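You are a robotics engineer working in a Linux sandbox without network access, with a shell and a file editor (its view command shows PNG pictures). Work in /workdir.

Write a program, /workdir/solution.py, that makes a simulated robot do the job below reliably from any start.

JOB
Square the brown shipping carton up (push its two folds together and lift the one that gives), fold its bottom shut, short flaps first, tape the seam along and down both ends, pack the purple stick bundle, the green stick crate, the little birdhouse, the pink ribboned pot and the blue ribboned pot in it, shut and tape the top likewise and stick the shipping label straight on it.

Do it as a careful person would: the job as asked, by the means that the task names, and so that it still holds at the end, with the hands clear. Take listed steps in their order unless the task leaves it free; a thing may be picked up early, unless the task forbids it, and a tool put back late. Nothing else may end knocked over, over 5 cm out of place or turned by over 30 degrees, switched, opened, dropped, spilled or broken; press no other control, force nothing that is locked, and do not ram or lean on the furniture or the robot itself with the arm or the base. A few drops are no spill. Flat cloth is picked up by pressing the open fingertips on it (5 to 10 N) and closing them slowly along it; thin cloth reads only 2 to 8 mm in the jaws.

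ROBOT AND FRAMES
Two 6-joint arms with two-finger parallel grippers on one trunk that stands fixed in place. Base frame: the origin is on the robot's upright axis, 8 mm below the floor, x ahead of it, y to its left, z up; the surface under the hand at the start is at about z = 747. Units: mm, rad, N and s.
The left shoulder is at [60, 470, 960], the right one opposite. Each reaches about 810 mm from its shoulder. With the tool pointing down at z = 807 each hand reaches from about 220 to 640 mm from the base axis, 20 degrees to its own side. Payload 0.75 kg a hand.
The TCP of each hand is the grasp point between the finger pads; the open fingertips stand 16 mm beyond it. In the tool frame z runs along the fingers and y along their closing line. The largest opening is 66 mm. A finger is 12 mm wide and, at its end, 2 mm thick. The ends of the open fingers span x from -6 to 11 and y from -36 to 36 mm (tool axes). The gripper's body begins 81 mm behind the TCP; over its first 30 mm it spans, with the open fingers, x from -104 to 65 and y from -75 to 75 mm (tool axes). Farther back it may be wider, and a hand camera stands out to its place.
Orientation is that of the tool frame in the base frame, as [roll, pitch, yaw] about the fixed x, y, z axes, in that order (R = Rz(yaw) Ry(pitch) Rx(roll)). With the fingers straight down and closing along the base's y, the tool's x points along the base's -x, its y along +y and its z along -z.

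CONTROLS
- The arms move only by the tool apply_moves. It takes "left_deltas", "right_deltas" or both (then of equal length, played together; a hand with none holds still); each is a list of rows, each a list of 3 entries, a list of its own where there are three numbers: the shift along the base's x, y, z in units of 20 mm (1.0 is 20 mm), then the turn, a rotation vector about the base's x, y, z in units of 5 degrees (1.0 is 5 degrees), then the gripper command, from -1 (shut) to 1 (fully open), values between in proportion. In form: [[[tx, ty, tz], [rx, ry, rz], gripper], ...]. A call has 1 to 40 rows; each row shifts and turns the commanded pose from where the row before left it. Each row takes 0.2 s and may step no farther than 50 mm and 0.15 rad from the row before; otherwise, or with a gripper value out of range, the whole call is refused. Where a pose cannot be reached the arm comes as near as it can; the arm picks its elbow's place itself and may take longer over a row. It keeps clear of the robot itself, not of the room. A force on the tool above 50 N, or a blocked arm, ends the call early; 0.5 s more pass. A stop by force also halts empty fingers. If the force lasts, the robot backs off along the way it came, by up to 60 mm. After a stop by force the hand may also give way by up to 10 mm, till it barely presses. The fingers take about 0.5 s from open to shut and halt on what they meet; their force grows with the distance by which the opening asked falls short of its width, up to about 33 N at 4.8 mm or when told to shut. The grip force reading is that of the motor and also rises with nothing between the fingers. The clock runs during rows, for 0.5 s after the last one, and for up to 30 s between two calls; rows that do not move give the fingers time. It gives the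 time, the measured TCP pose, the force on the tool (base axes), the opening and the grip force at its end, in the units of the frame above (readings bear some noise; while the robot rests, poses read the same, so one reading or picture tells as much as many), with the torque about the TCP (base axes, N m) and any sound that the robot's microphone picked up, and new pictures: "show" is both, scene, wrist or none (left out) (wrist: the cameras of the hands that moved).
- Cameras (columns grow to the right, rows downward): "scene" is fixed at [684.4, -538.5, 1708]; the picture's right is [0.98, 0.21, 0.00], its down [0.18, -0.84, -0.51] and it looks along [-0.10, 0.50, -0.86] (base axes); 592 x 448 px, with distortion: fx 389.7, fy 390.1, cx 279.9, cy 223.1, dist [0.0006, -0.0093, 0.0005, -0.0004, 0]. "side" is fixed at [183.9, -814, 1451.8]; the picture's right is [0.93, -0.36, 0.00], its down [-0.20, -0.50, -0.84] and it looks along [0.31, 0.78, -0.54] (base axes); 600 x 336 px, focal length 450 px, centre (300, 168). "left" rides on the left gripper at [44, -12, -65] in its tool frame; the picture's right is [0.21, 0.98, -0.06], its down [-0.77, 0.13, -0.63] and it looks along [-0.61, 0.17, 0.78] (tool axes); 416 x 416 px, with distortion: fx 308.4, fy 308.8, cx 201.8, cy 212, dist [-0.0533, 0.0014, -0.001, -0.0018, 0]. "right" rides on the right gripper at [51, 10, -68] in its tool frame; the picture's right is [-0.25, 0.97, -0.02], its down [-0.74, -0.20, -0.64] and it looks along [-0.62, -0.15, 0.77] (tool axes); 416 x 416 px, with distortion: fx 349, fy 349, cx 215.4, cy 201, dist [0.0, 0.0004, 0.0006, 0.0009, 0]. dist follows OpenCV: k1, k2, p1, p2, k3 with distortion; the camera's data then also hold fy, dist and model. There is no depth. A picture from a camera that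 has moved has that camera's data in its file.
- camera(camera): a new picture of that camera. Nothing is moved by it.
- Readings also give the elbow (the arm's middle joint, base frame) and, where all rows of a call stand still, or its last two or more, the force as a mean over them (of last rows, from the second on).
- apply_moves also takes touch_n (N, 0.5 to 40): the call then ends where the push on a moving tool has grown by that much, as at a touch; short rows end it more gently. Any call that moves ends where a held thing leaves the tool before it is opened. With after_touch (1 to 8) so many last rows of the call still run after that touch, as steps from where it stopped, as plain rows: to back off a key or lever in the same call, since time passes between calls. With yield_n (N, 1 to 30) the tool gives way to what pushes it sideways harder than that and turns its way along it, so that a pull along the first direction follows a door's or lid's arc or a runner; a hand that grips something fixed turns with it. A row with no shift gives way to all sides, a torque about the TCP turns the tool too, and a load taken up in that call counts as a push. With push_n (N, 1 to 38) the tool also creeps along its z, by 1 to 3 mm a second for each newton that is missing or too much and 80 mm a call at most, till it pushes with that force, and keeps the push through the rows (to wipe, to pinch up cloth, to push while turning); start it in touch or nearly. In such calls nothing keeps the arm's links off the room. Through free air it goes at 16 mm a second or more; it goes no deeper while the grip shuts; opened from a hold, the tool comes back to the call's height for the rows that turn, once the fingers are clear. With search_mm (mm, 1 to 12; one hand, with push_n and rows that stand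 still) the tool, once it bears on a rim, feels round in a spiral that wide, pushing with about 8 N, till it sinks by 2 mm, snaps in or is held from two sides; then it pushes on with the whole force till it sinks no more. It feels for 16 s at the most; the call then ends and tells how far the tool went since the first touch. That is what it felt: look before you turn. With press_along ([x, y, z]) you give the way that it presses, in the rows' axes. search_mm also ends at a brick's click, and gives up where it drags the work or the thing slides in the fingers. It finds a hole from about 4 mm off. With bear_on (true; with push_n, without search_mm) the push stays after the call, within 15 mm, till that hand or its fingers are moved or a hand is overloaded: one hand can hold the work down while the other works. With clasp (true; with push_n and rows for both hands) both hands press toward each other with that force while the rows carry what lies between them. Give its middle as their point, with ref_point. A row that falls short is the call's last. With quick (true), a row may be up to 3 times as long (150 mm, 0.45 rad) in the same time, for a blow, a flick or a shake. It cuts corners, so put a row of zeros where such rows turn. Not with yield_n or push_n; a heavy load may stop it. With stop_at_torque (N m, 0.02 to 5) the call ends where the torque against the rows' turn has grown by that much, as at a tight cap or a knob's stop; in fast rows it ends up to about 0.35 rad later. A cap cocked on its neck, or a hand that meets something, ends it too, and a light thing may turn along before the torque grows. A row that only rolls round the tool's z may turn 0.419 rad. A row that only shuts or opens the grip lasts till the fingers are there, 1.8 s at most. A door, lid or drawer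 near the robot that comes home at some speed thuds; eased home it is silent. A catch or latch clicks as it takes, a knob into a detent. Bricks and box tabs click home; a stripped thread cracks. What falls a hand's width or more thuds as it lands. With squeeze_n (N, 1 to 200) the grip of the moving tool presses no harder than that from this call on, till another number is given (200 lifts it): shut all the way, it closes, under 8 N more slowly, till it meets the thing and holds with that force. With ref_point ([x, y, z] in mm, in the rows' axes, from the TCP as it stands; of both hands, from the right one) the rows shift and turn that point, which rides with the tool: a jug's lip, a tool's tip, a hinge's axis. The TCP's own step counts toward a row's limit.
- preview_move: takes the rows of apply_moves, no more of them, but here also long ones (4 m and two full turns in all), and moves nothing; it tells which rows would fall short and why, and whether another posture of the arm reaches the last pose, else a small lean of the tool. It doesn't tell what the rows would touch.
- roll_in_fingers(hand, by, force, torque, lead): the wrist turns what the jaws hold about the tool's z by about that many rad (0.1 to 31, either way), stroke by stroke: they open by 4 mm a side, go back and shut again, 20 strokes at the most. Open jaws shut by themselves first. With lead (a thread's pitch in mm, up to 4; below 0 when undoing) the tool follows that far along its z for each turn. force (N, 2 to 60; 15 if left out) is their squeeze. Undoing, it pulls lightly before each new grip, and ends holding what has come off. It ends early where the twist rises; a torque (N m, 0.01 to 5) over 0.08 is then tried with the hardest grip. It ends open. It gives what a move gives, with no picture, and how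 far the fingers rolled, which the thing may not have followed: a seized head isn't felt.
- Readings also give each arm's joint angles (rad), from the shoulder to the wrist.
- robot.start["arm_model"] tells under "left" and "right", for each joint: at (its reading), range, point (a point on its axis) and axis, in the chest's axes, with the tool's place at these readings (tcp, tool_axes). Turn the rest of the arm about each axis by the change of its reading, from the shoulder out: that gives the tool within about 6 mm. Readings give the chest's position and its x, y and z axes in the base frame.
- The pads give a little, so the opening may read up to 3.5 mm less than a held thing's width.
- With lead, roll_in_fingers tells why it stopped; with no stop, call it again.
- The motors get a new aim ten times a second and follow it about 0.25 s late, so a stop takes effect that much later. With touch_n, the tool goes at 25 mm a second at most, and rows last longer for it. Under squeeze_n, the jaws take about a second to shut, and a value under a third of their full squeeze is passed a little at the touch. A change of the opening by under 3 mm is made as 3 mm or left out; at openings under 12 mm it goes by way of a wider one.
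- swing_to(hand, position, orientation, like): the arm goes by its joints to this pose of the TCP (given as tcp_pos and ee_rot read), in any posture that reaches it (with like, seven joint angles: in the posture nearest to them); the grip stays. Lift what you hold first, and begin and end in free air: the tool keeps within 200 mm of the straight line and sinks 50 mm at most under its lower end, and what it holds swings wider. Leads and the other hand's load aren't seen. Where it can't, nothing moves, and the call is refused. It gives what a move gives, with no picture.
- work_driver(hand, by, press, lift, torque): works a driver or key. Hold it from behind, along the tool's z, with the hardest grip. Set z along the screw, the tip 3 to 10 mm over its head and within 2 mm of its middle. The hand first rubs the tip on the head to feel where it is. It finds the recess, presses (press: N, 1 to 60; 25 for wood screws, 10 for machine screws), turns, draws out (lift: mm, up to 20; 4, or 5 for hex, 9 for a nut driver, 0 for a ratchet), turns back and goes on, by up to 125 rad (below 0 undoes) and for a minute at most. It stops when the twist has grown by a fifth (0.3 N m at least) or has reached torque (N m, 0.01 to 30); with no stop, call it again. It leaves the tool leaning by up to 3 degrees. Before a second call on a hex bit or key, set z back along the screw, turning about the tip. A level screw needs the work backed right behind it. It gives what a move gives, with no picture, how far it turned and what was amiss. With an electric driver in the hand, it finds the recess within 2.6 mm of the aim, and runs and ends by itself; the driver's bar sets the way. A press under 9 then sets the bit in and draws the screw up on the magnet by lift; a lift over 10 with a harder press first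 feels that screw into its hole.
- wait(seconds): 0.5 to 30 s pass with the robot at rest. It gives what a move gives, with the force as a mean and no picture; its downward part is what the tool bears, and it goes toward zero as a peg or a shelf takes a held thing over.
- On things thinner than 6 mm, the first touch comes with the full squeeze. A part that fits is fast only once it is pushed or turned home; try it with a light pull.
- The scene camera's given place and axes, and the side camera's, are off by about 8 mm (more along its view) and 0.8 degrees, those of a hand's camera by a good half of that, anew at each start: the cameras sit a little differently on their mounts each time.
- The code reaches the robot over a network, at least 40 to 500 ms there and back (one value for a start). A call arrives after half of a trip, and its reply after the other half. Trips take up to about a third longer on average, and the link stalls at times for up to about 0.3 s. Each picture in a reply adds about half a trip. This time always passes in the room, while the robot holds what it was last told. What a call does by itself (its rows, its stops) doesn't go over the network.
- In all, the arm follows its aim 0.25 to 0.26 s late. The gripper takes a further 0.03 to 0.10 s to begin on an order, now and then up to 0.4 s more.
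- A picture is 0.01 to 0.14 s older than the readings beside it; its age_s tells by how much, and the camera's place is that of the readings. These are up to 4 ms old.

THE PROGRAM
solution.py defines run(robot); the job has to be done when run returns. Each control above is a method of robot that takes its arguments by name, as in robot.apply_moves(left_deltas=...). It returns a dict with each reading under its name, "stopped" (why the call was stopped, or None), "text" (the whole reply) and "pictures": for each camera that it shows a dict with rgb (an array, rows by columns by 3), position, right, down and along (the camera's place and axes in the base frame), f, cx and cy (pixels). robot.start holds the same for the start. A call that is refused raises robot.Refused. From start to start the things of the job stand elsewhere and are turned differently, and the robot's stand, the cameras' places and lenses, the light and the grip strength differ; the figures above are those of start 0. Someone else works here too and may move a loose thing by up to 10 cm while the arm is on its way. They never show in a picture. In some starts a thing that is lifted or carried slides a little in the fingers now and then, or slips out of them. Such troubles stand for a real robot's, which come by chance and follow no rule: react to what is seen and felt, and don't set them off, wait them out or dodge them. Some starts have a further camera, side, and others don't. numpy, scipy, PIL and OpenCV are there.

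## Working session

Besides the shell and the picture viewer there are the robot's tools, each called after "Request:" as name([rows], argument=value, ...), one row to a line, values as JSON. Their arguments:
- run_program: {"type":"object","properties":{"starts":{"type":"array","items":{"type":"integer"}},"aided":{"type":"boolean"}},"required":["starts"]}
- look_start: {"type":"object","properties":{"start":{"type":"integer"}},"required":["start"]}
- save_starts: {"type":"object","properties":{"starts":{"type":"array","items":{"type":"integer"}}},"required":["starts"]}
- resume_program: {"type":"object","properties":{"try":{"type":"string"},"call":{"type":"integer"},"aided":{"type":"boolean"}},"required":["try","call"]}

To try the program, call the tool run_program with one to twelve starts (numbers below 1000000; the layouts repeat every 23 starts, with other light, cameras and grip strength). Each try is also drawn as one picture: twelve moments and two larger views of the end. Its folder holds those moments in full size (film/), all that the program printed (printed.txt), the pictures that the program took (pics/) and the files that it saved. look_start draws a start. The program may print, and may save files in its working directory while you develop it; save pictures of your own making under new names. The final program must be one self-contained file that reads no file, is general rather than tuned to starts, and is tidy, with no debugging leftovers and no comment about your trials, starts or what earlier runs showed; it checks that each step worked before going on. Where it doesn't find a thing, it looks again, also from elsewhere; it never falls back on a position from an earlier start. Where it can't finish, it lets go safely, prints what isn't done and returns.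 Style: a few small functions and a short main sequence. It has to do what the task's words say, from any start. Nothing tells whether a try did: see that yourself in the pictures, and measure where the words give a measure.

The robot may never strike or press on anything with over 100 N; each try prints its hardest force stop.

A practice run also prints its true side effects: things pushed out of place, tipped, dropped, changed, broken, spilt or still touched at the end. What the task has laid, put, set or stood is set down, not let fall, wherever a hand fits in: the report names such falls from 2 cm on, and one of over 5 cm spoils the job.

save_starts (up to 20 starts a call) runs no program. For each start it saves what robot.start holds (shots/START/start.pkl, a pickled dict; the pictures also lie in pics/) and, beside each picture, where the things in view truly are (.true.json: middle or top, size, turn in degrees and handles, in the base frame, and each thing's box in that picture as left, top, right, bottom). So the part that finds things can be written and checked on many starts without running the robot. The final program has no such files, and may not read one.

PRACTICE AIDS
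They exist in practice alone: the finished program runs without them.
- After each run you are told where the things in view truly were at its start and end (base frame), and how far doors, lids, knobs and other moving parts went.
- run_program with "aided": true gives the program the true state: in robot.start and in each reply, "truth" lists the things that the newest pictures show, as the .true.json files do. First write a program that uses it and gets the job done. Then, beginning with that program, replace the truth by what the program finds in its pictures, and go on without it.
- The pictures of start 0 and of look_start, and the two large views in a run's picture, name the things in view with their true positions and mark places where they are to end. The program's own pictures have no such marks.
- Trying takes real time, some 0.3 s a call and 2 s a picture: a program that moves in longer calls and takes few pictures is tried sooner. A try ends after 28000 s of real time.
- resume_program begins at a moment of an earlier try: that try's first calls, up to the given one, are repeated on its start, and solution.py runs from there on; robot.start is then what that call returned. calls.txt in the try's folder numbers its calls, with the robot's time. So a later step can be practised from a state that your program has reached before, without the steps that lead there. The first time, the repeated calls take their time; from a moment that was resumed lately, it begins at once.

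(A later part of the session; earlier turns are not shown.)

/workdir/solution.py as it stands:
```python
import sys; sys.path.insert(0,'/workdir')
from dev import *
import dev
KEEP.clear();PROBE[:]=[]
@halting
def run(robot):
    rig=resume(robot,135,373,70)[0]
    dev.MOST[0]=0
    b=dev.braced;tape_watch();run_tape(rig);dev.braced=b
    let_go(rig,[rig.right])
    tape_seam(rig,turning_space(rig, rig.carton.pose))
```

```bash
cd /workdir && sed -n 1,560p final.py
```

```text
import re
from collections import namedtuple
from contextlib import suppress
from functools import lru_cache, partial
from itertools import combinations, product

import cv2
import numpy as np
from scipy import ndimage
from scipy.optimize import least_squares, minimize
from scipy.spatial import cKDTree
from scipy.spatial.transform import Rotation

X, Y, Z = np.eye(3)


class Trouble(Exception):
    """A step could not be done."""


def expect(condition, complaint):
    if not condition:
        raise Trouble(complaint)


# ---------------------------------------------------------------- geometry

def vec(*values):
    return np.array(values, float)


def unit(v):
    return np.asarray(v, float) / np.linalg.norm(v)


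def spin(rotvec):
    return cv2.Rodrigues(np.asarray(rotvec, float))[0]


def turn(axis, degrees):
    return spin(unit(axis) * np.radians(degrees))


def rotvec(matrix):
    return cv2.Rodrigues(matrix)[0][:, 0]


def axes(z, x=None, y=None):
    """The rotation with this z axis whose x (or y) axis is nearest to the given one."""
    z = unit(z)
    x = unit(np.cross(y, z) if x is None else x - z * (x @ z))
    return np.stack([x, np.cross(z, x), z], 1)


class Pose:
    """A rigid frame; `pose @ other` chains frames and `pose(points)` maps points."""

    def __init__(self, p=(0, 0, 0), R=np.eye(3)):
        self.p, self.R = np.array(p, float), np.array(R, float)

    def __matmul__(self, other):
        return Pose(self(other.p), self.R @ other.R)

    def __call__(self, points):
        return np.asarray(points, float) @ self.R.T + self.p

    def __add__(self, shift):
        return Pose(self.p + shift, self.R)

    @property
    def inv(self):
        return Pose(-self.p @ self.R, self.R.T)

    @property
    def yaw(self):
        return np.degrees(np.arctan2(self.R[1, 0], self.R[0, 0]))

    def toward(self, other, part):
        return Pose(self.p + (other.p - self.p) * part, spin(rotvec(other.R @ self.R.T) * part) @ self.R)


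def placed(point, at, R):
    """The frame with rotation R whose own `point` lies `at` the given place."""
    return Pose(at - R @ point, R)


def apart(a, b):
    """How far two poses differ, in mm at a hand's width from their origins."""
    return np.linalg.norm(a.p - b.p) + 50 * np.linalg.norm(a.R - b.R)


# ---------------------------------------------------------------- arms

UPPER_ARM, FOREARM, HAND, ELBOW_CRANK, REACH = 305.9, 300.0, 199.7, 0.1974, 598
JOINT_MIN = vec(-3.054, -1.815, 0.21, -3.054, -1.832, -3.054)
JOINT_MAX = vec(3.054, 1.221, 3.106, 3.054, 2.199, 3.054)
JOINT_FRICTION = np.radians([0.24, 0.7, 0.55, 0.28, 0.33, 0.3])
JOINT_SAG = np.radians([0, 0.22, 0.1, 0.9, 0.4, 0])
JOINT_STIFFNESS = vec(150, 270, 270, 95, 95, 20)
OPEN, ROW_SECONDS = 66.0, 0.2
TIP, NO_LOAD = vec(0, 0, 16), (0.0, (0, 0, 0))


def forward(q):
    """The tool's pose and the elbow's place, from the shoulder."""
    waist = spin(Z * q[0])
    elbow = waist @ spin(Y * (q[1] + ELBOW_CRANK))[:, 2] * UPPER_ARM
    forearm = waist @ spin(Y * (q[1] + q[2]))
    R = forearm @ spin(Z * q[3]) @ spin(Y * q[4]) @ spin(Z * q[5])
    return Pose(elbow + forearm[:, 2] * FOREARM + R[:, 2] * HAND, R), elbow


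def inverse(pose):
    """The joint angles for a tool pose from the shoulder, with the wrist bent either way."""
    wrist = pose.p - pose.R[:, 2] * HAND
    bend = np.arccos(np.clip((wrist @ wrist - UPPER_ARM ** 2 - FOREARM ** 2) / (2 * UPPER_ARM * FOREARM), -1, 1))
    lift = np.arctan2(np.hypot(*wrist[:2]), wrist[2])
    lift -= np.arctan2(FOREARM * np.sin(bend), UPPER_ARM + FOREARM * np.cos(bend))
    waist = np.arctan2(wrist[1], wrist[0])
    M = (spin(Z * waist) @ spin(Y * (lift + bend))).T @ pose.R
    return [vec(waist, lift - ELBOW_CRANK, bend + ELBOW_CRANK, np.arctan2(s * M[1, 2], s * M[0, 2]),
                s * np.arccos(np.clip(M[2, 2], -1, 1)), np.arctan2(s * M[2, 1], -s * M[2, 0])) for s in (1, -1)]


def joint_margin(q):
    return min((q - JOINT_MIN).min(), (JOINT_MAX - q).min())


def slack(q):
    """How far the joints are from their limits, the arm from being stretched out and the hand from the forearm."""
    bracket = np.arccos(-0.88 * np.sin(q[4]) * np.cos(q[5]) - 0.46 * np.cos(q[4]))
    return min(joint_margin(q) - 0.04, q[2] - 0.52, bracket - 0.5)


def stride(a, b):
    """The step between two postures, in rows."""
    p, q = forward(a)[0], forward(b)[0]
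    return max(np.abs(b - a).max() / 0.22, np.linalg.norm(q.p - p.p) / 44, np.linalg.norm(q.R - p.R) / 0.186)


def joint_torque(q, load, force, at):
    """N m on each joint from the arm's weight with a load (kg, place), and from a force at a point of the tool."""
    tool, elbow = forward(q)
    wrist = tool.p - tool.R[:, 2] * HAND
    across, along = spin(Z * q[0])[:, 1], unit(wrist - elbow)
    points = np.array([Z * 0, Z * 0, elbow, wrist, wrist, wrist])
    hinges = np.array([Z, across, across, along, spin(along * q[3]) @ across, tool.R[:, 2]])
    masses = [(0.8, elbow * 0.7, 2), (0.74, elbow + (wrist - elbow) * 0.63, 3), (0.67, tool((-10, 0, -110)), 6),
              (load[0], tool(load[1]), 6)]
    levers = sum(kg * (place - points) * (np.arange(6) < carriers)[:, None] for kg, place, carriers in masses)
    weight = 9.81e-3 * (levers[:, 0] * hinges[:, 1] - levers[:, 1] * hinges[:, 0])
    return weight, 1e-3 * (np.cross(hinges, tool(at) - points) @ force)


class Step:
    """A goal for a hand: a pose or joint angles, an opening, and the force it is to press with there."""

    def __init__(self, to=None, grip=None, force=(0, 0, 0)):
        self.to, self.grip, self.force = to, grip, np.array(force, float)

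    @classmethod
    def of(cls, goal):
        return goal if isinstance(goal, cls) else cls(grip=goal) if goal is None or np.isscalar(goal) else cls(goal)


def steps_of(way):
    """A way is a list of steps, poses, openings and pauses, or a list of legs that are such lists."""
    return [step for leg in way for step in steps_of(leg)] if isinstance(way, (list, tuple)) else [Step.of(way)]


class Arm:
    """One arm: its calibration, its aim, and the lead that its soft joints need."""

    def __init__(self, name, reply):
        self.name, self.side = name, 1 if name == "left" else -1
        self.signs = vec(-self.side, 1, 1, -self.side, 1, -self.side)
        self.mount = vec(60, 470 * self.side, 960)
        self.base, self.offsets = Pose(self.mount), np.zeros(6)
        self.unload()
        self.read(reply)
        self.grip, self.camera = self.width, Camera(self, reply["pictures"][name])
        self.restart()

    def unload(self):
        self.held = self.hold = self.gripped_width = None
        self.load, self.contact, self.cargo = NO_LOAD, TIP, TIP

    def read(self, reply):
        self.motors = np.array(reply[self.name + "_joint angles"])[[0, 1, 3, 4, 5, 6]] * self.signs
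        self.told = Pose(reply[self.name + "_tcp_pos"],
                         Rotation.from_euler("xyz", reply[self.name + "_ee_rot"]).as_matrix())
        self.width = reply[self.name + "_grip_width"]

    def restart(self):
        """Takes the measured pose as the aim, as the robot does after a stop."""
        self.aim, self.sure = self.motors.copy(), False
        sag = 0.85 * JOINT_SAG * joint_torque(self.motors, NO_LOAD, Z * 0, TIP)[0]
        self.command = forward(self.motors - sag)[0] + self.mount
        self.drag, self.trim, self.force = np.zeros(6), np.zeros(6), np.zeros(3)

    @property
    def row(self):
        return self.aim, self.grip, self.force

    @property
    def idle_grip(self):
        return 0 if self.held else OPEN

    def pose_at(self, motors):
        return self.base @ forward(motors + self.offsets)[0]

    @property
    def pose(self):
        return self.pose_at(self.motors)

    @property
    def goal(self):
        return self.pose_at(self.aim)

    def postures(self, pose):
        return [q - self.offsets for q in inverse(self.base.inv @ pose)]

    def solve(self, pose, near):
        q = self.postures(pose)[int(near[4] + self.offsets[4] < 0)]
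        return q + 2 * np.pi * np.round((near - q) / (2 * np.pi))

    def trace(self, way):
        """The least slack along a way in the better posture, with the joint angles and openings that it passes."""
        steps, opening = [], self.grip
        for step in steps_of(way):
            opening = opening if step.grip is None else step.grip
            steps.append((steps[-1][0] if step.to is None else step.to, opening))
        options = []
        for first in self.postures(steps[0][0]):
            rows, least = [(first, steps[0][1])], min(slack(first), 2.5 * abs(first[4]) - 0.1)
            for (a, _), (b, opening) in zip(steps, steps[1:]):
                count = int(np.linalg.norm(a.R - b.R) / 0.3 + np.linalg.norm(a.p - b.p) / 25) + 1
                for part in np.arange(1, count + 1) / count if least > -0.5 else ():
                    q = self.solve(a.toward(b, part), rows[-1][0])
                    least = min(least, slack(q), 2.5 * q[4] * np.sign(first[4]) - 0.1, 0.5 - abs(q[3] - rows[-1][0][3]) / 4)
                    rows.append((q, opening))
            options.append((min(least, 0.3) - 0.01 * abs(first[3]), rows))
        return max(options, key=lambda option: option[0])

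    def body(self, q, opening):
        """Points on the forearm, the hand and what it holds."""
        tool, elbow = forward(q + self.offsets)
        forearm = Pose(elbow, spin(Z * q[0]) @ spin(Y * (q[1] + q[2])))
        held = self.width if opening == 0 == self.grip else 0
        points = [forearm(FOREARM_POINTS), tool(hand_points(round(max(opening, held)))), tool(self.cargo)]
        return self.base(np.vstack(points))

    def seconds(self, row, step, speed, rate):
        q, grip, force = row
        if step.to is None:
            return 0
        a, b = self.pose_at(q), step.to if isinstance(step.to, Pose) else self.pose_at(step.to)
        angle = np.linalg.norm(rotvec(b.R @ a.R.T) if isinstance(step.to, Pose) else step.to - q)
        return max(np.linalg.norm(b.p - a.p) / speed, np.degrees(angle) / rate, np.linalg.norm(step.force - force) / 20)

    def leg(self, row, step, count):
        """So many rows of (joint angles, opening, force) from this row to the step; poses in a straight line."""
        q, grip, force = row
        if step.to is None:
            return [(q, grip if step.grip is None else step.grip, force)] * count
        start, rows = self.pose_at(q), []
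        for part in np.arange(1, count + 1) / count:
            if isinstance(step.to, Pose):
                q = self.solve(start.toward(step.to, part), q)
                if joint_margin(q) < -0.03 or q[2] < JOINT_MIN[2] + 0.02:
                    raise Trouble(f"the {self.name} arm cannot reach {np.round(step.to.p)}")
            else:
                q = row[0] + (step.to - row[0]) * part
            opening = grip if step.grip is None else grip + (step.grip - grip) * part
            rows.append((q, opening, force + (step.force - force) * part))
        return rows

    def correct(self):
        """A joint that fell short gets more lead; one that went too far is led the other way."""
        miss = self.aim - self.motors
        way = np.sign(miss) * (np.abs(miss) > 0.0015)
        self.trim = np.clip(self.trim + miss * (way * self.drag > 0.7), -0.03, 0.03)
        self.drag = np.where(way, way, self.drag)

    def rows_to(self, q, grip, force):
        """The shift and turn of the command that bring the motors to q, against friction and gravity."""
        step = q - self.aim
        self.drag += (np.sign(step) - self.drag) * (1 - np.exp(-np.abs(step) / 0.005))
        self.trim *= np.exp(-np.abs(step).max() / 0.5)
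        torque, push = joint_torque(q, self.load, force, self.contact)
        friction = JOINT_FRICTION + np.radians(0.08) * abs(torque[1]) * vec(0, 1, 0, 0, 0, 0)
        lead = self.drag * friction - JOINT_SAG * torque + push / JOINT_STIFFNESS + self.trim
        command = forward(np.clip(q + lead, JOINT_MIN + 0.02, JOINT_MAX - 0.02))[0] + self.mount
        shift, twist = command.p - self.command.p, rotvec(command.R @ self.command.R.T)
        part = 1 / max(1, np.linalg.norm(shift) / 49, np.linalg.norm(twist) / 0.148)
        self.aim, self.command, self.grip, self.force = q, self.command.toward(command, part), grip, force
        return [(shift * part / 20).tolist(), (np.degrees(twist) * part / 5).tolist(),
                float(np.clip(2 * grip / OPEN - 1, -1, 1))]


# ---------------------------------------------------------------- shapes

DOWN = axes(-Z, -X)
CARD, HALF_WIDTH, HALF_LENGTH, RIM, FLAP_END = 3.5, 86.7, 121.7, 47.0, 136.0
LID = RIM + 1.5 * CARD
BACK, LEFT, FRONT, RIGHT = range(4)
SHUT = (90, 90, 90, 90)


class Block:
    """A box about the origin of a frame, its upright edges rounded by some radius."""

    def __init__(self, pose, size, radius=0):
        self.pose, self.half, self.radius = pose, np.array(size, float) / 2, radius

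    def distance(self, points):
        d = np.abs((points - self.pose.p) @ self.pose.R) - self.half
        flat = d[..., :2] + self.radius
        flat = np.linalg.norm(np.maximum(flat, 0), axis=-1) + np.minimum(flat.max(-1), 0) - self.radius
        return np.hypot(np.maximum(flat, 0), np.maximum(d[..., 2], 0)) + np.minimum(np.maximum(flat, d[..., 2]), 0)

    def outline(self, *levels):
        """Points round the block at levels from -1 (its foot) to 1 (its top)."""
        angles = np.radians(np.arange(0, 360, 30 if self.radius else 45))
        ways = np.stack([np.cos(angles), np.sin(angles), 0 * angles], 1)
        ring = np.sign(ways.round(3)) * (self.half - self.radius) + ways * self.radius
        return self.pose(np.vstack([ring + Z * self.half * level for level in levels]))

    def filling(self):
        return self.pose(grid(*(np.linspace(-half, half, int(half / 10) + 2) for half in self.half)))


class Cloud:
    """A body that is known by points on it."""

    def __init__(self, points):
        self.tree = cKDTree(points)

    def distance(self, points):
        return self.tree.query(points, distance_upper_bound=70)[0] - 20


def clearance(points, blocks):
    """The least distance of each set of points from the blocks."""
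    return np.min([block.distance(points).min(-1) for block in blocks], 0)


def grid(xs, ys, zs):
    return np.stack(np.meshgrid(xs, ys, zs, indexing="ij"), -1).reshape(-1, 3).astype(float)


FOREARM_POINTS = grid((-25, 25), (-30, 30), np.linspace(30, 300, 8))


def finger_points(opening, side):
    widths = [(z, np.interp(z, (-48, 16), (27, 6)), np.interp(z, (-48, 16), (26, 3))) for z in (16, 6, -6, -20, -34, -48, -65)]
    return np.vstack([grid((-half, 0, half), side * (opening / 2 + vec(0, thick)), (z,)) for z, half, thick in widths])


@lru_cache
def hand_points(opening):
    """Points on the fingers, their rail, both cameras and the wrist, in the tool frame."""
    parts = [grid((-18, 22), np.linspace(-76, 76, 7), (-81, -103)), grid((50, 65), (-18, 18), (-75, -95)),
             grid((-60, -85, -110), (-25, 0, 25), (-102, -143)), grid((-35, 0, 35), (-35, 0, 35), (-130, -165, -200))]
    return np.vstack(parts + [finger_points(opening, side) for side in (1, -1)])


class Carton:
    """The tube about its middle: x to the back wall, y to the left one, z to the upper flaps.

    Shear and flap angles are in degrees; a flap counts inward from the plane of its wall."""

    def __init__(self, pose, shear=0, upper=(0, 0, 0, 0), lower=(0, 0, 0, 0)):
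        self.pose, self.shear, self.upper, self.lower = pose, shear, np.array(upper, float), np.array(lower, float)

    def but(self, **changes):
        return Carton(**{**vars(self), **changes})

    def wall(self, side):
        """The middle of a wall, with x pointing out of the carton."""
        skew, R = turn(Z, -self.shear), turn(Z, 90 * side)
        if side in (BACK, FRONT):
            return self.pose @ Pose(skew @ R @ X * HALF_WIDTH, R)
        return self.pose @ Pose(R @ X * HALF_LENGTH, skew @ R)

    def flap(self, side, angle, end=1):
        """The middle of a flap's hinge, with z along the flap and x out of its outer face."""
        height = RIM + CARD * (side in (BACK, FRONT))
        return self.wall(side) @ Pose(Z * height * end, turn(X, 90 - 90 * end) @ turn(Y, -angle))

    def panels(self):
        """The corners of each wall and flap."""
        panels = []
        for side, half in enumerate((HALF_LENGTH, HALF_WIDTH) * 2):
            flap = grid((-1, 1), (3 - half, half - 3), (0, 84 + CARD * (side % 2)))
            panels += [self.wall(side)(grid((-1, 1), (-half, half), (-50, 50))),
                       self.flap(side, self.upper[side])(flap), self.flap(side, self.lower[side], -1)(flap)]
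        return panels

    def bulk(self):
        """The carton as one solid, and the flaps that stand out from it."""
        top, foot = (max(LID, RIM + 89 * np.cos(np.radians(angles)).max()) for angles in (self.upper, self.lower))
        skew = 2 * HALF_WIDTH * abs(np.sin(np.radians(self.shear)))
        size = (2 * HALF_WIDTH + CARD, 2 * HALF_LENGTH + CARD + skew, top + foot)
        return [Block(self.pose @ Pose(Z * (top - foot) / 2), size)] + [
            Block(self.flap(side, angle) @ Pose((-15, 0, 44)), (34, 240 - 70 * (side % 2), 88))
            for side, angle in enumerate(self.upper) if angle < 0]

    def lining(self):
        """The walls and upper flaps, thickened outward, for work inside the carton."""
        return [Block(frame @ Pose((40 - CARD / 2, 0, middle)), (80, 240 - 70 * (side % 2), height)) for side in range(4)
                for frame, middle, height in ((self.wall(side), 0, 100), (self.flap(side, self.upper[side]), 44, 88))]


# ---------------------------------------------------------------- moving

class Rig:
    """The robot with both arms, moved in true poses, and what it knows of the table."""

    def __init__(self, robot):
        self.robot, self.room, self.things, self.packed, self.heard = robot, {}, {}, {}, []
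        self.table = self.flat_place = self.places = self.carton = self.bound_for = self.gun_home = None
        self.left, self.right = self.arms = Arm("left", robot.start), Arm("right", robot.start)

    def note(self, reply):
        self.heard += re.findall(r"heard:.*", reply["text"])
        for arm in self.arms:
            arm.read(reply)
            arm.sure &= f"{arm.name} hand out of reach" not in reply["text"]
        return reply

    def play(self, tracks):
        """Runs lists of (joint angles, opening, force), one entry a row; an arm without a list keeps its aim."""
        count, done = len(next(iter(tracks.values()))), 0
        tracks = {arm: tracks.get(arm, [arm.row] * count) for arm in self.arms}
        while done < count:
            rows = {arm.name + "_deltas": [arm.rows_to(*entry) for entry in track[done:done + 40]]
                    for arm, track in tracks.items()}
            stopped = self.note(self.robot.apply_moves(**rows))["stopped"]
            if not stopped:
                done += 40
                continue
            for arm in self.arms:
                arm.restart()
            expect("left the tool" in stopped, stopped)
            for arm in self.arms:
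                if arm.held and f"{arm.name} hand" in stopped:
                    self.lose(arm)
            done = min(done + int(re.search(r"\d+|$", stopped)[0] or 40) - 1, count - 1)

    def lose(self, arm):
        name = arm.held
        if name in self.things:
            now = arm.pose @ arm.hold.inv
            remember(self, name, level(*now.p[:2], self.things[name].p[2], now.yaw))
        arm.unload()
        raise Trouble(f"the {name} slipped from the fingers")

    def move(self, ways, speed=130, rate=32):
        """Leads each arm along its way, step by step in time with the other."""
        tracks = {arm: [arm.row] for arm in ways}
        for stage in zip(*map(steps_of, ways.values())):
            stage = dict(zip(ways, stage))
            seconds = max(arm.seconds(tracks[arm][-1], step, speed, rate) for arm, step in stage.items())
            for arm, step in stage.items():
                tracks[arm] += arm.leg(tracks[arm][-1], step, max(1, int(np.ceil(seconds / ROW_SECONDS - 0.01))))
        self.play(self.smooth(tracks))

    @staticmethod
    def smooth(tracks):
        """Splits the rows that are too long."""
        out = {arm: [] for arm in tracks}
        for k in range(1, len(next(iter(tracks.values())))):
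            parts = int(max(stride(t[k - 1][0], t[k][0]) for t in tracks.values())) + 1
            for arm, t in tracks.items():
                out[arm] += [(q, *t[k][1:]) for q in np.linspace(t[k - 1][0], t[k][0], parts + 1)[1:]]
        return out

    def go(self, arm, *way, **pace):
        self.move({arm: way}, **pace)

    def both(self, ways, **pace):
        self.move(dict(zip(self.arms, ways)), **pace)

    def settle(self, *arms, within=1.5):
        """In free air, trims the commands until the hands are at their aims."""
        for _ in range(4):
            off = [arm for arm in arms if np.linalg.norm(arm.pose.p - arm.goal.p) > within]
            if not off:
                return
            for arm in off:
                arm.correct()
            self.play({arm: [arm.row] for arm in off})
            arms = [arm for arm in arms if arm.sure]

    def swing(self, arm, aim, command):
        """Tells the robot an arm's posture and command outright, where rows only tell changes."""
        with suppress(self.robot.Refused):
            self.note(self.robot.swing_to(hand=arm.name, position=command.p.tolist(),
                                          orientation=Rotation.from_matrix(command.R).as_euler("xyz").tolist(),
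                                          like=np.insert(aim * arm.signs, 2, 0).tolist()))
            arm.aim, arm.command, arm.sure = aim, command, True
        if np.abs(arm.motors - aim).max() > 0.25:
            arm.restart()
            raise Trouble(f"the {arm.name} arm does not take the posture that it needs")

    def other(self, arm):
        return self.arms[arm is self.left]

    def blocks(self, arm, without=()):
        """What is in an arm's way."""
        other = self.other(arm)
        room = {**self.room, "other arm": [Cloud(other.body(other.aim, other.grip))]}
        return [block for name, blocks in room.items() if name not in without for block in blocks]

    @staticmethod
    def leeway(arm, way, blocks, needed=-15):
        """The least room along a way, in mm: to the blocks, and to the arm's limits at 100 mm a radian."""
        if np.linalg.norm(steps_of(way)[0].to(-Z * HAND) - arm.mount) > REACH + 15:
            return -np.inf
        least, rows = arm.trace(way)
        if 100 * least < needed:
            return 100 * least - 100
        return min(100 * least, clearance(np.vstack([arm.body(*row) for row in rows]), blocks))

    def choose(self, arm, ways, without=(), enough=15, least=-8):
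        """The first of the ways with enough leeway, else the one with the most."""
        blocks, best = self.blocks(arm, without), None
        for way in ways:
            leeway = self.leeway(arm, way, blocks, least)
            if leeway > least:
                least, best = leeway, way
            if leeway >= enough:
                break
        if best is None:
            raise Trouble(f"the {arm.name} arm has no room for its work")
        return best

    def route(self, arm, goal, opening):
        """Postures that lead the arm through free air to a goal."""
        blocks, chance = self.blocks(arm), np.random.default_rng(0)
        parts = np.linspace(0, 1, 8 + int(2 * stride(arm.aim, goal)))[:, None]
        bulges = np.hstack([np.interp(parts, (0, 0.1, 0.5, 0.9, 1), row) for row in np.eye(5)[1:4]])
        line = arm.aim + (goal - arm.aim) * np.interp(parts, (0, 0.1, 0.9, 1), (0, 0.04, 0.96, 1))
        if arm.held == "tape gun":  # the forearm rolls while the wrist is bent most, so that the gun stays on edge
            line += parts * (1 - parts) * (goal - arm.aim) * (0, 0, 0, 1, -1, 0) * np.sign(abs(arm.aim[4]) - abs(goal[4]))
        best, detour, route = -np.inf, np.zeros((3, 6)), line
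        for trial in range(150):
            bends = -vec(0, 0.1, 0, 0, 0, 0) * trial + np.zeros((3, 1))
            if trial > 6:
                bends = 0.9 * detour + chance.normal(0, chance.uniform(0.03, 0.3), (3, 6)) * (1, 1, 1, 1, 0, 1)
            way = np.clip(line + bulges @ bends, np.minimum(JOINT_MIN + 0.1, line), np.maximum(JOINT_MAX - 0.1, line))
            points = np.array([arm.body(q, opening) for q in way])
            room = np.minimum(clearance(points, blocks), [100 * slack(q) + 30 for q in way])
            wanted = np.min([room[k] - 3 + 0.2 * np.abs(points - points[k]).max((1, 2)) for k in (0, -1)], 0)
            spare = (room - np.minimum(wanted, 30)).min()
            if spare > best:
                best, detour, route = spare, bends, way
            if best >= -trial / 10:
                return route
```

```bash
cd /workdir && cp whole.py solution.py && cat whole.py && rm -rf /tmp/src_149 && cp -r src /tmp/src_149
```

```text
import sys; sys.path.insert(0,'/workdir')
from dev import *
KEEP.clear();HALT.clear();PROBE[:]=[]
@halting
def run(robot):
    job(setup(robot))
```

Request:
run_program(starts=[82,93,95,97,98,99,100,101,102,103,107,108], aided=true)

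```text
start 82: the program ran to its end; ended at 2713 s after 1207 calls; force stops 0; side effects: none; picture: runs/149_start82/film.png
truly, at the start (base frame, mm): brown shipping carton middle [444.0, 91.0, 750.0], turned -79.0 degrees; purple stick bundle middle [652.0, 373.0, 760.0], turned 122.0 degrees; brown shipping carton inside top [400.0, 83.0, 837.0], turned -79.0 degrees; green stick crate middle [414.0, 322.0, 764.0], turned -8.0 degrees; little birdhouse middle [365.0, 420.0, 779.0], turned -122.0 degrees; pink ribboned pot middle [509.0, 397.0, 779.0], turned 141.0 degrees; blue ribboned pot middle [548.0, 270.0, 779.0], turned -89.0 degrees; shipping label middle [711.0, -287.0, 824.0], turned -47.0 degrees; brown shipping carton back bottom flap middle [384.0, -93.0, 760.0], turned to 0.0 degrees (shut 90.0, open 0.0); brown shipping carton right bottom flap middle [394.0, -127.0, 753.0], turned to -0.0 degrees (shut 90.0, open 0.0); brown shipping carton back wall middle [476.0, -75.0, 760.0], turned to 178.0 degrees (shut 90.0, open 0.0); brown shipping carton front bottom flap middle [352.0, 74.0, 750.0], turned to 0.0 degrees (shut 90.0, open 0.0); brown shipping carton left bottom flap middle [349.0, 109.0, 757.0], turned to 0.0 degrees (shut 90.0, open 0.0); brown shipping carton left wall middle [438.0, 126.0, 757.0], turned to 2.0 degrees (shut 90.0, open 0.0); brown shipping carton back top flap middle [568.0, -58.0, 760.0], turned to 0.0 degrees (shut 90.0, open 0.0); brown shipping carton right top flap middle [571.0, -93.0, 753.0], turned to -0.0 degrees (shut 90.0, open 0.0)
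truly, at the end (base frame, mm): brown shipping carton middle [438.0, 16.0, 801.0], turned -42.0 degrees; purple stick bundle middle [424.0, -51.0, 767.0], turned 166.0 degrees; brown shipping carton inside top [380.0, -48.0, 756.0], turned -42.0 degrees; green stick crate middle [314.0, -21.0, 772.0], turned 180.0 degrees; little birdhouse middle [382.0, 13.0, 786.0], turned 32.0 degrees; pink ribboned pot middle [425.0, -106.0, 786.0], turned -95.0 degrees; blue ribboned pot middle [346.0, -74.0, 782.0], turned 168.0 degrees; shipping label middle [350.0, -66.0, 853.0], turned 48.0 degrees; teal satin reel middle [490.0, -507.0, 756.0], turned -84.0 degrees; red tape gun middle [456.0, -273.0, 777.0], turned 2.0 degrees; orange satin reel middle [503.0, -585.0, 756.0], turned -84.0 degrees; brown shipping carton back top flap middle [352.0, -82.0, 851.0], turned to 90.2 degrees (shut 90.0, open 0.0); brown shipping carton back wall middle [323.0, -114.0, 801.0], turned to 91.0 degrees (shut 90.0, open 0.0); brown shipping carton right top flap middle [438.0, -103.0, 848.0], turned to 89.9 degrees (shut 90.0, open 0.0)
truly, parts that move: brown shipping carton back bottom flap turns from 90 (shut) to 0 (open) degrees: 0 at the start, -4.1 to 90.3 on the way, 90 at the end; brown shipping carton right bottom flap turns from 90 (shut) to 0 (open) degrees: -0 at the start, -0 to 97.2 on the way, 89.7 at the end; brown shipping carton back wall turns from 90 (shut) to 0 (open) degrees: 178 at the start, 90.9 to 178 on the way, 91 at the end; brown shipping carton front bottom flap turns from 90 (shut) to 0 (open) degrees: 0 at the start, 0 to 90.3 on the way, 90 at the end; brown shipping carton left bottom flap turns from 90 (shut) to 0 (open) degrees: 0 at the start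, -0.2 to 99 on the way, 89.7 at the end; brown shipping carton left wall turns from 90 (shut) to 0 (open) degrees: 2 at the start, 2 to 89.1 on the way, 89 at the end; brown shipping carton back top flap turns from 90 (shut) to 0 (open) degrees: 0 at the start, -84.1 to 90.3 on the way, 90.2 at the end; brown shipping carton right top flap turns from 90 (shut) to 0 (open) degrees: -0 at the start, -80.4 to 99 on the way, 89.9 at the end

start 93: the program ran to its end; ended at 2273 s after 1109 calls; force stops 0; side effects: none; picture: runs/149_start93/film.png
truly, at the start (base frame, mm): brown shipping carton middle [472.0, 12.0, 752.0], turned -94.0 degrees; purple stick bundle middle [374.0, 332.0, 762.0], turned -7.0 degrees; brown shipping carton inside top [428.0, 15.0, 838.0], turned -94.0 degrees; green stick crate middle [583.0, 216.0, 766.0], turned -88.0 degrees; little birdhouse middle [483.0, 339.0, 781.0], turned -154.0 degrees; pink ribboned pot middle [639.0, 305.0, 780.0], turned -94.0 degrees; blue ribboned pot middle [352.0, 229.0, 780.0], turned 84.0 degrees; shipping label middle [643.0, -416.0, 825.0], turned -94.0 degrees; brown shipping carton back bottom flap middle [367.0, -151.0, 761.0], turned to 0.0 degrees (shut 90.0, open 0.0); brown shipping carton front bottom flap middle [378.0, 18.0, 752.0], turned to 0.0 degrees (shut 90.0, open 0.0); brown shipping carton left bottom flap middle [385.0, 53.0, 759.0], turned to 0.0 degrees (shut 90.0, open 0.0); brown shipping carton back wall middle [460.0, -158.0, 761.0], turned to 178.0 degrees (shut 90.0, open 0.0); brown shipping carton left wall middle [474.0, 47.0, 759.0], turned to 2.0 degrees (shut 90.0, open 0.0); brown shipping carton back top flap middle [554.0, -164.0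, 761.0], turned to 0.0 degrees (shut 90.0, open 0.0); brown shipping carton front top flap middle [566.0, 5.0, 752.0], turned to 0.0 degrees (shut 90.0, open 0.0); brown shipping carton left top flap middle [564.0, 41.0, 759.0], turned to 0.0 degrees (shut 90.0, open 0.0)
truly, at the end (base frame, mm): brown shipping carton middle [445.0, 22.0, 802.0], turned -36.0 degrees; purple stick bundle middle [381.0, -53.0, 768.0], turned -97.0 degrees; brown shipping carton inside top [394.0, -48.0, 758.0], turned -36.0 degrees; green stick crate middle [447.0, -56.0, 773.0], turned -7.0 degrees; little birdhouse middle [428.0, -121.0, 788.0], turned 112.0 degrees; pink ribboned pot middle [332.0, 13.0, 788.0], turned 125.0 degrees; blue ribboned pot middle [328.0, -56.0, 787.0], turned -43.0 degrees; shipping label middle [364.0, -74.0, 855.0], turned 52.0 degrees; red tape gun middle [407.0, -383.0, 779.0], turned 15.0 degrees; teal satin reel middle [417.0, -603.0, 758.0], turned -94.0 degrees; brown shipping carton back wall middle [346.0, -121.0, 802.0], turned to 91.5 degrees (shut 90.0, open 0.0); brown shipping carton back top flap middle [372.0, -86.0, 853.0], turned to 90.1 degrees (shut 90.0, open 0.0); orange satin reel middle [417.0, -681.0, 758.0], turned -94.0 degrees
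truly, parts that move: brown shipping carton back bottom flap turns from 90 (shut) to 0 (open) degrees: 0 at the start, -3.5 to 90.3 on the way, 90 at the end; brown shipping carton front bottom flap turns from 90 (shut) to 0 (open) degrees: 0 at the start, 0 to 90.3 on the way, 90 at the end; brown shipping carton left bottom flap turns from 90 (shut) to 0 (open) degrees: 0 at the start, 0 to 96.6 on the way, 89.7 at the end; brown shipping carton back wall turns from 90 (shut) to 0 (open) degrees: 178 at the start, 91.3 to 178 on the way, 91.5 at the end; brown shipping carton left wall turns from 90 (shut) to 0 (open) degrees: 2 at the start, 2 to 88.7 on the way, 88.5 at the end; brown shipping carton back top flap turns from 90 (shut) to 0 (open) degrees: 0 at the start, -84.6 to 90.3 on the way, 90.1 at the end; brown shipping carton front top flap turns from 90 (shut) to 0 (open) degrees: 0 at the start, -85.2 to 90.3 on the way, 90.1 at the end; brown shipping carton left top flap turns from 90 (shut) to 0 (open) degrees: 0 at the start, -77.9 to 96.3 on the way, 89.9 at the end

start 95: the program ran to its end; ended at 1612 s after 656 calls; force stops 1, the hardest at 50 N; side effects: none; picture: runs/149_start95/film.png
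truly, at the start (base frame, mm): purple stick bundle middle [480.0, 260.0, 762.0], turned 16.0 degrees; brown shipping carton inside top [382.0, 36.0, 838.0], turned -79.0 degrees; green stick crate middle [330.0, 310.0, 766.0], turned 40.0 degrees; little birdhouse middle [627.0, 61.0, 781.0], turned -77.0 degrees; pink ribboned pot middle [587.0, 408.0, 780.0], turned 41.0 degrees; blue ribboned pot middle [626.0, 169.0, 780.0], turned 161.0 degrees; shipping label middle [665.0, -301.0, 825.0], turned -83.0 degrees; orange satin reel middle [439.0, -660.0, 758.0], turned -119.0 degrees; ribbon post middle [474.0, -715.0, 804.0], turned -85.0 degrees; teal satin reel middle [423.0, -540.0, 758.0], turned -39.0 degrees; brown shipping carton left top flap middle [507.0, 97.0, 758.0], turned to 0.0 degrees (shut 90.0, open 0.0); brown shipping carton left wall middle [419.0, 79.0, 758.0], turned to 2.0 degrees (shut 90.0, open 0.0); brown shipping carton front top flap middle [518.0, 63.0, 751.0], turned to 0.0 degrees (shut 90.0, open 0.0); brown shipping carton left bottom flap middle [331.0, 61.0, 758.0], turned to 0.0 degrees (shut 90.0, open 0.0); brown shipping carton front bottom flap middle [334.0, 26.0, 751.0], turned to 0.0 degrees (shut 90.0, open 0.0); stick tray middle [672.0, -616.0, 762.0], turned -86.0 degrees
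truly, at the end (base frame, mm): brown shipping carton middle [314.0, 108.0, 886.0], turned -67.0 degrees; purple stick bundle middle [478.0, 306.0, 762.0], turned 6.0 degrees; brown shipping carton inside top [394.0, 142.0, 931.0], turned -67.0 degrees; green stick crate middle [330.0, 310.0, 766.0], turned 40.0 degrees; little birdhouse middle [623.0, 96.0, 781.0], turned -98.0 degrees; pink ribboned pot middle [587.0, 408.0, 780.0], turned 41.0 degrees; blue ribboned pot middle [633.0, 185.0, 780.0], turned 156.0 degrees; shipping label middle [665.0, -301.0, 825.0], turned -83.0 degrees; brown shipping carton left bottom flap middle [356.0, 226.0, 969.0], turned to 32.4 degrees (shut 90.0, open 0.0); brown shipping carton left wall middle [349.0, 248.0, 886.0], turned to 85.4 degrees (shut 90.0, open 0.0); brown shipping carton back bottom flap middle [487.0, 167.0, 979.0], turned to -11.6 degrees (shut 90.0, open 0.0); brown shipping carton left top flap middle [349.0, 248.0, 796.0], turned to 0.3 degrees (shut 90.0, open 0.0); brown shipping carton front bottom flap middle [299.0, 102.0, 977.0], turned to -21.8 degrees (shut 90.0, open 0.0); teal satin reel middle [423.0, -540.0, 758.0], turned -39.0 degrees; red tape gun middle [444.0, -306.0, 779.0], turned -13.0 degrees; brown shipping carton back wall middle [479.0, 164.0, 886.0], turned to 94.6 degrees (shut 90.0, open 0.0)
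truly, parts that move: brown shipping carton left top flap turns from 90 (shut) to 0 (open) degrees: 0 at the start, 0 to 0.3 on the way, 0.3 at the end; brown shipping carton left wall turns from 90 (shut) to 0 (open) degrees: 2 at the start, 2 to 90.8 on the way, 85.4 at the end; brown shipping carton front top flap turns from 90 (shut) to 0 (open) degrees: 0 at the start, 0 to 2.6 on the way, 1.2 at the end; brown shipping carton left bottom flap turns from 90 (shut) to 0 (open) degrees: 0 at the start, 0 to 98.1 on the way, 32.4 at the end; brown shipping carton front bottom flap turns from 90 (shut) to 0 (open) degrees: 0 at the start, -82.5 to 2.9 on the way, -21.8 at the end; brown shipping carton back bottom flap turns from 90 (shut) to 0 (open) degrees: 0 at the start, -82.2 to 44.7 on the way, -11.6 at the end; brown shipping carton back wall turns from 90 (shut) to 0 (open) degrees: 178 at the start, 89.2 to 178 on the way, 94.6 at the end; brown shipping carton back top flap turns from 90 (shut) to 0 (open) degrees: 0 at the start, -0.8 to 3.5 on the way, 0.5 at the end

start 97: the program ran to its end; ended at 2370 s after 1193 calls; force stops 0; side effects: none; picture: runs/149_start97/film.png
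truly, at the start (base frame, mm): brown shipping carton middle [429.0, 104.0, 733.0], turned -90.0 degrees; purple stick bundle middle [643.0, 146.0, 743.0], turned -100.0 degrees; brown shipping carton inside top [384.0, 105.0, 820.0], turned -90.0 degrees; green stick crate middle [353.0, 312.0, 747.0], turned 9.0 degrees; little birdhouse middle [646.0, 320.0, 762.0], turned -153.0 degrees; pink ribboned pot middle [451.0, 269.0, 762.0], turned 93.0 degrees; blue ribboned pot middle [412.0, 410.0, 762.0], turned -10.0 degrees; shipping label middle [690.0, -314.0, 806.0], turned -88.0 degrees; brown shipping carton back bottom flap middle [334.0, -65.0, 743.0], turned to 0.0 degrees (shut 90.0, open 0.0); brown shipping carton right bottom flap middle [338.0, -100.0, 736.0], turned to -0.0 degrees (shut 90.0, open 0.0); brown shipping carton back wall middle [428.0, -66.0, 743.0], turned to 178.0 degrees (shut 90.0, open 0.0); brown shipping carton right wall middle [428.0, -101.0, 736.0], turned to 2.0 degrees (shut 90.0, open 0.0); brown shipping carton back top flap middle [522.0, -66.0, 743.0], turned to 0.0 degrees (shut 90.0, open 0.0); brown shipping carton right top flap middle [518.0, -101.0, 736.0], turned to -0.0 degrees (shut 90.0, open 0.0); brown shipping carton front bottom flap middle [335.0, 105.0, 733.0], turned to 0.0 degrees (shut 90.0, open 0.0); brown shipping carton left bottom flap middle [339.0, 140.0, 740.0], turned to 0.0 degrees (shut 90.0, open 0.0)
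truly, at the end (base frame, mm): brown shipping carton middle [459.0, 24.0, 784.0], turned -41.0 degrees; purple stick bundle middle [432.0, -28.0, 750.0], turned -12.0 degrees; green stick crate middle [434.0, -98.0, 754.0], turned -87.0 degrees; little birdhouse middle [352.0, -65.0, 768.0], turned 48.0 degrees; pink ribboned pot middle [329.0, 8.0, 769.0], turned -27.0 degrees; blue ribboned pot middle [397.0, 29.0, 769.0], turned -142.0 degrees; shipping label middle [377.0, -63.0, 836.0], turned 49.0 degrees; red tape gun middle [457.0, -314.0, 760.0], turned -30.0 degrees; teal satin reel middle [485.0, -523.0, 739.0], turned -88.0 degrees; orange satin reel middle [493.0, -600.0, 739.0], turned -88.0 degrees; brown shipping carton back top flap middle [376.0, -77.0, 834.0], turned to 90.2 degrees (shut 90.0, open 0.0); brown shipping carton back wall middle [348.0, -110.0, 784.0], turned to 91.2 degrees (shut 90.0, open 0.0)
truly, parts that move: brown shipping carton back bottom flap turns from 90 (shut) to 0 (open) degrees: 0 at the start, -3.3 to 90.3 on the way, 90 at the end; brown shipping carton right bottom flap turns from 90 (shut) to 0 (open) degrees: -0 at the start, -0 to 98.7 on the way, 89.7 at the end; brown shipping carton back wall turns from 90 (shut) to 0 (open) degrees: 178 at the start, 90.7 to 178 on the way, 91.2 at the end; brown shipping carton right wall turns from 90 (shut) to 0 (open) degrees: 2 at the start, 2 to 89.3 on the way, 88.8 at the end; brown shipping carton back top flap turns from 90 (shut) to 0 (open) degrees: 0 at the start, -83.7 to 90.3 on the way, 90.2 at the end; brown shipping carton right top flap turns from 90 (shut) to 0 (open) degrees: -0 at the start, -79.7 to 98.6 on the way, 89.9 at the end; brown shipping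 carton front bottom flap turns from 90 (shut) to 0 (open) degrees: 0 at the start, 0 to 90.3 on the way, 90 at the end; brown shipping carton left bottom flap turns from 90 (shut) to 0 (open) degrees: 0 at the start, -0.6 to 96.7 on the way, 89.7 at the end

start 98: the program ran to its end; ended at 2763 s after 1350 calls; force stops 0; side effects: none; picture: runs/149_start98/film.png
truly, at the start (base frame, mm): brown shipping carton middle [394.0, -118.0, 735.0], turned -81.0 degrees; purple stick bundle middle [375.0, 45.0, 746.0], turned -174.0 degrees; brown shipping carton inside top [350.0, -125.0, 822.0], turned -81.0 degrees; green stick crate middle [484.0, 112.0, 750.0], turned 178.0 degrees; little birdhouse middle [602.0, 25.0, 765.0], turned -90.0 degrees; pink ribboned pot middle [617.0, 179.0, 764.0], turned 133.0 degrees; blue ribboned pot middle [606.0, -208.0, 764.0], turned -114.0 degrees; shipping label middle [651.0, -456.0, 809.0], turned -107.0 degrees; brown shipping carton back bottom flap middle [326.0, -300.0, 745.0], turned to 0.0 degrees (shut 90.0, open 0.0); brown shipping carton back wall middle [419.0, -286.0, 745.0], turned to 178.0 degrees (shut 90.0, open 0.0); brown shipping carton front bottom flap middle [301.0, -132.0, 735.0], turned to 0.0 degrees (shut 90.0, open 0.0); brown shipping carton left bottom flap middle [300.0, -97.0, 742.0], turned to 0.0 degrees (shut 90.0, open 0.0); brown shipping carton left wall middle [389.0, -83.0, 742.0], turned to 2.0 degrees (shut 90.0, open 0.0); brown shipping carton back top flap middle [512.0, -272.0, 745.0], turned to 0.0 degrees (shut 90.0, open 0.0); brown shipping carton front top flap middle [487.0, -104.0, 735.0], turned to 0.0 degrees (shut 90.0, open 0.0);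 brown shipping carton left top flap middle [477.0, -70.0, 742.0], turned to 0.0 degrees (shut 90.0, open 0.0)
truly, at the end (base frame, mm): brown shipping carton middle [446.0, 17.0, 786.0], turned -43.0 degrees; purple stick bundle middle [375.0, -1.0, 753.0], turned 22.0 degrees; brown shipping carton inside top [387.0, -46.0, 742.0], turned -43.0 degrees; green stick crate middle [387.0, -59.0, 755.0], turned 107.0 degrees; little birdhouse middle [459.0, -98.0, 772.0], turned -118.0 degrees; pink ribboned pot middle [356.0, 42.0, 780.0], turned -131.0 degrees; blue ribboned pot middle [445.0, -39.0, 766.0], turned -123.0 degrees; shipping label middle [360.0, -78.0, 839.0], turned 47.0 degrees; red tape gun middle [386.0, -521.0, 763.0], turned -29.0 degrees; brown shipping carton back top flap middle [359.0, -80.0, 837.0], turned to 90.2 degrees (shut 90.0, open 0.0); brown shipping carton back wall middle [330.0, -111.0, 786.0], turned to 90.8 degrees (shut 90.0, open 0.0)
truly, parts that move: brown shipping carton back bottom flap turns from 90 (shut) to 0 (open) degrees: 0 at the start, -3.4 to 90.3 on the way, 90 at the end; brown shipping carton back wall turns from 90 (shut) to 0 (open) degrees: 178 at the start, 90.7 to 178 on the way, 90.8 at the end; brown shipping carton front bottom flap turns from 90 (shut) to 0 (open) degrees: 0 at the start, 0 to 90.3 on the way, 90 at the end; brown shipping carton left bottom flap turns from 90 (shut) to 0 (open) degrees: 0 at the start, 0 to 96.9 on the way, 89.7 at the end; brown shipping carton left wall turns from 90 (shut) to 0 (open) degrees: 2 at the start, 2 to 89.3 on the way, 89.2 at the end; brown shipping carton back top flap turns from 90 (shut) to 0 (open) degrees: 0 at the start, -83.1 to 90.3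 on the way, 90.2 at the end; brown shipping carton front top flap turns from 90 (shut) to 0 (open) degrees: 0 at the start, -83.7 to 90.3 on the way, 90.1 at the end; brown shipping carton left top flap turns from 90 (shut) to 0 (open) degrees: 0 at the start, -80.1 to 98.4 on the way, 89.9 at the end

start 99: the program ran to its end; ended at 2136 s after 1026 calls; force stops 0; side effects: none; picture: runs/149_start99/film.png
truly, at the start (base frame, mm): brown shipping carton middle [428.0, 75.0, 735.0], turned -85.0 degrees; purple stick bundle middle [338.0, 268.0, 745.0], turned -67.0 degrees; brown shipping carton inside top [383.0, 71.0, 821.0], turned -85.0 degrees; green stick crate middle [441.0, 288.0, 749.0], turned 172.0 degrees; little birdhouse middle [619.0, 356.0, 764.0], turned -35.0 degrees; pink ribboned pot middle [545.0, 378.0, 763.0], turned -1.0 degrees; blue ribboned pot middle [417.0, 375.0, 763.0], turned -140.0 degrees; shipping label middle [727.0, -279.0, 808.0], turned -89.0 degrees; brown shipping carton back bottom flap middle [349.0, -103.0, 744.0], turned to 0.0 degrees (shut 90.0, open 0.0); brown shipping carton front bottom flap middle [334.0, 67.0, 735.0], turned to 0.0 degrees (shut 90.0, open 0.0); brown shipping carton left bottom flap middle [335.0, 102.0, 741.0], turned to 0.0 degrees (shut 90.0, open 0.0); brown shipping carton back wall middle [442.0, -95.0, 744.0], turned to 178.0 degrees (shut 90.0, open 0.0); brown shipping carton left wall middle [425.0, 110.0, 741.0], turned to 2.0 degrees (shut 90.0, open 0.0); brown shipping carton back top flap middle [536.0, -87.0, 744.0], turned to 0.0 degrees (shut 90.0, open 0.0); brown shipping carton front top flap middle [521.0, 83.0, 735.0], turned to 0.0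 degrees (shut 90.0, open 0.0); brown shipping carton left top flap middle [514.0, 117.0, 741.0], turned to 0.0 degrees (shut 90.0, open 0.0)
truly, at the end (base frame, mm): brown shipping carton middle [451.0, 21.0, 785.0], turned -39.0 degrees; purple stick bundle middle [365.0, -24.0, 752.0], turned -55.0 degrees; brown shipping carton inside top [395.0, -45.0, 741.0], turned -39.0 degrees; green stick crate middle [462.0, -65.0, 756.0], turned 170.0 degrees; little birdhouse middle [322.0, -49.0, 771.0], turned -147.0 degrees; pink ribboned pot middle [408.0, 9.0, 769.0], turned 49.0 degrees; blue ribboned pot middle [427.0, -117.0, 770.0], turned 133.0 degrees; shipping label middle [366.0, -76.0, 838.0], turned 50.0 degrees; teal satin reel middle [460.0, -522.0, 741.0], turned -88.0 degrees; red tape gun middle [485.0, -293.0, 762.0], turned -7.0 degrees; orange satin reel middle [468.0, -600.0, 741.0], turned -88.0 degrees; brown shipping carton back top flap middle [370.0, -81.0, 836.0], turned to 90.1 degrees (shut 90.0, open 0.0); brown shipping carton back wall middle [343.0, -115.0, 785.0], turned to 91.1 degrees (shut 90.0, open 0.0)
truly, parts that move: brown shipping carton back bottom flap turns from 90 (shut) to 0 (open) degrees: 0 at the start, -4.1 to 90.3 on the way, 90 at the end; brown shipping carton front bottom flap turns from 90 (shut) to 0 (open) degrees: 0 at the start, 0 to 90.3 on the way, 90 at the end; brown shipping carton left bottom flap turns from 90 (shut) to 0 (open) degrees: 0 at the start, 0 to 94.8 on the way, 89.7 at the end; brown shipping carton back wall turns from 90 (shut) to 0 (open) degrees: 178 at the start, 91 to 178 on the way, 91.1 at the end; brown shipping carton left wall turns from 90 (shut) to 0 (open) degrees: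 2 at the start, 2 to 89 on the way, 88.9 at the end; brown shipping carton back top flap turns from 90 (shut) to 0 (open) degrees: 0 at the start, -81.8 to 90.3 on the way, 90.1 at the end; brown shipping carton front top flap turns from 90 (shut) to 0 (open) degrees: 0 at the start, -79.8 to 90.3 on the way, 90.1 at the end; brown shipping carton left top flap turns from 90 (shut) to 0 (open) degrees: 0 at the start, -75.6 to 94.2 on the way, 89.9 at the end

start 100: the program ran to its end; ended at 2934 s after 1383 calls; force stops 0; side effects: pc carton back top is still touched; pc carton front top is still touched; picture: runs/149_start100/film.png
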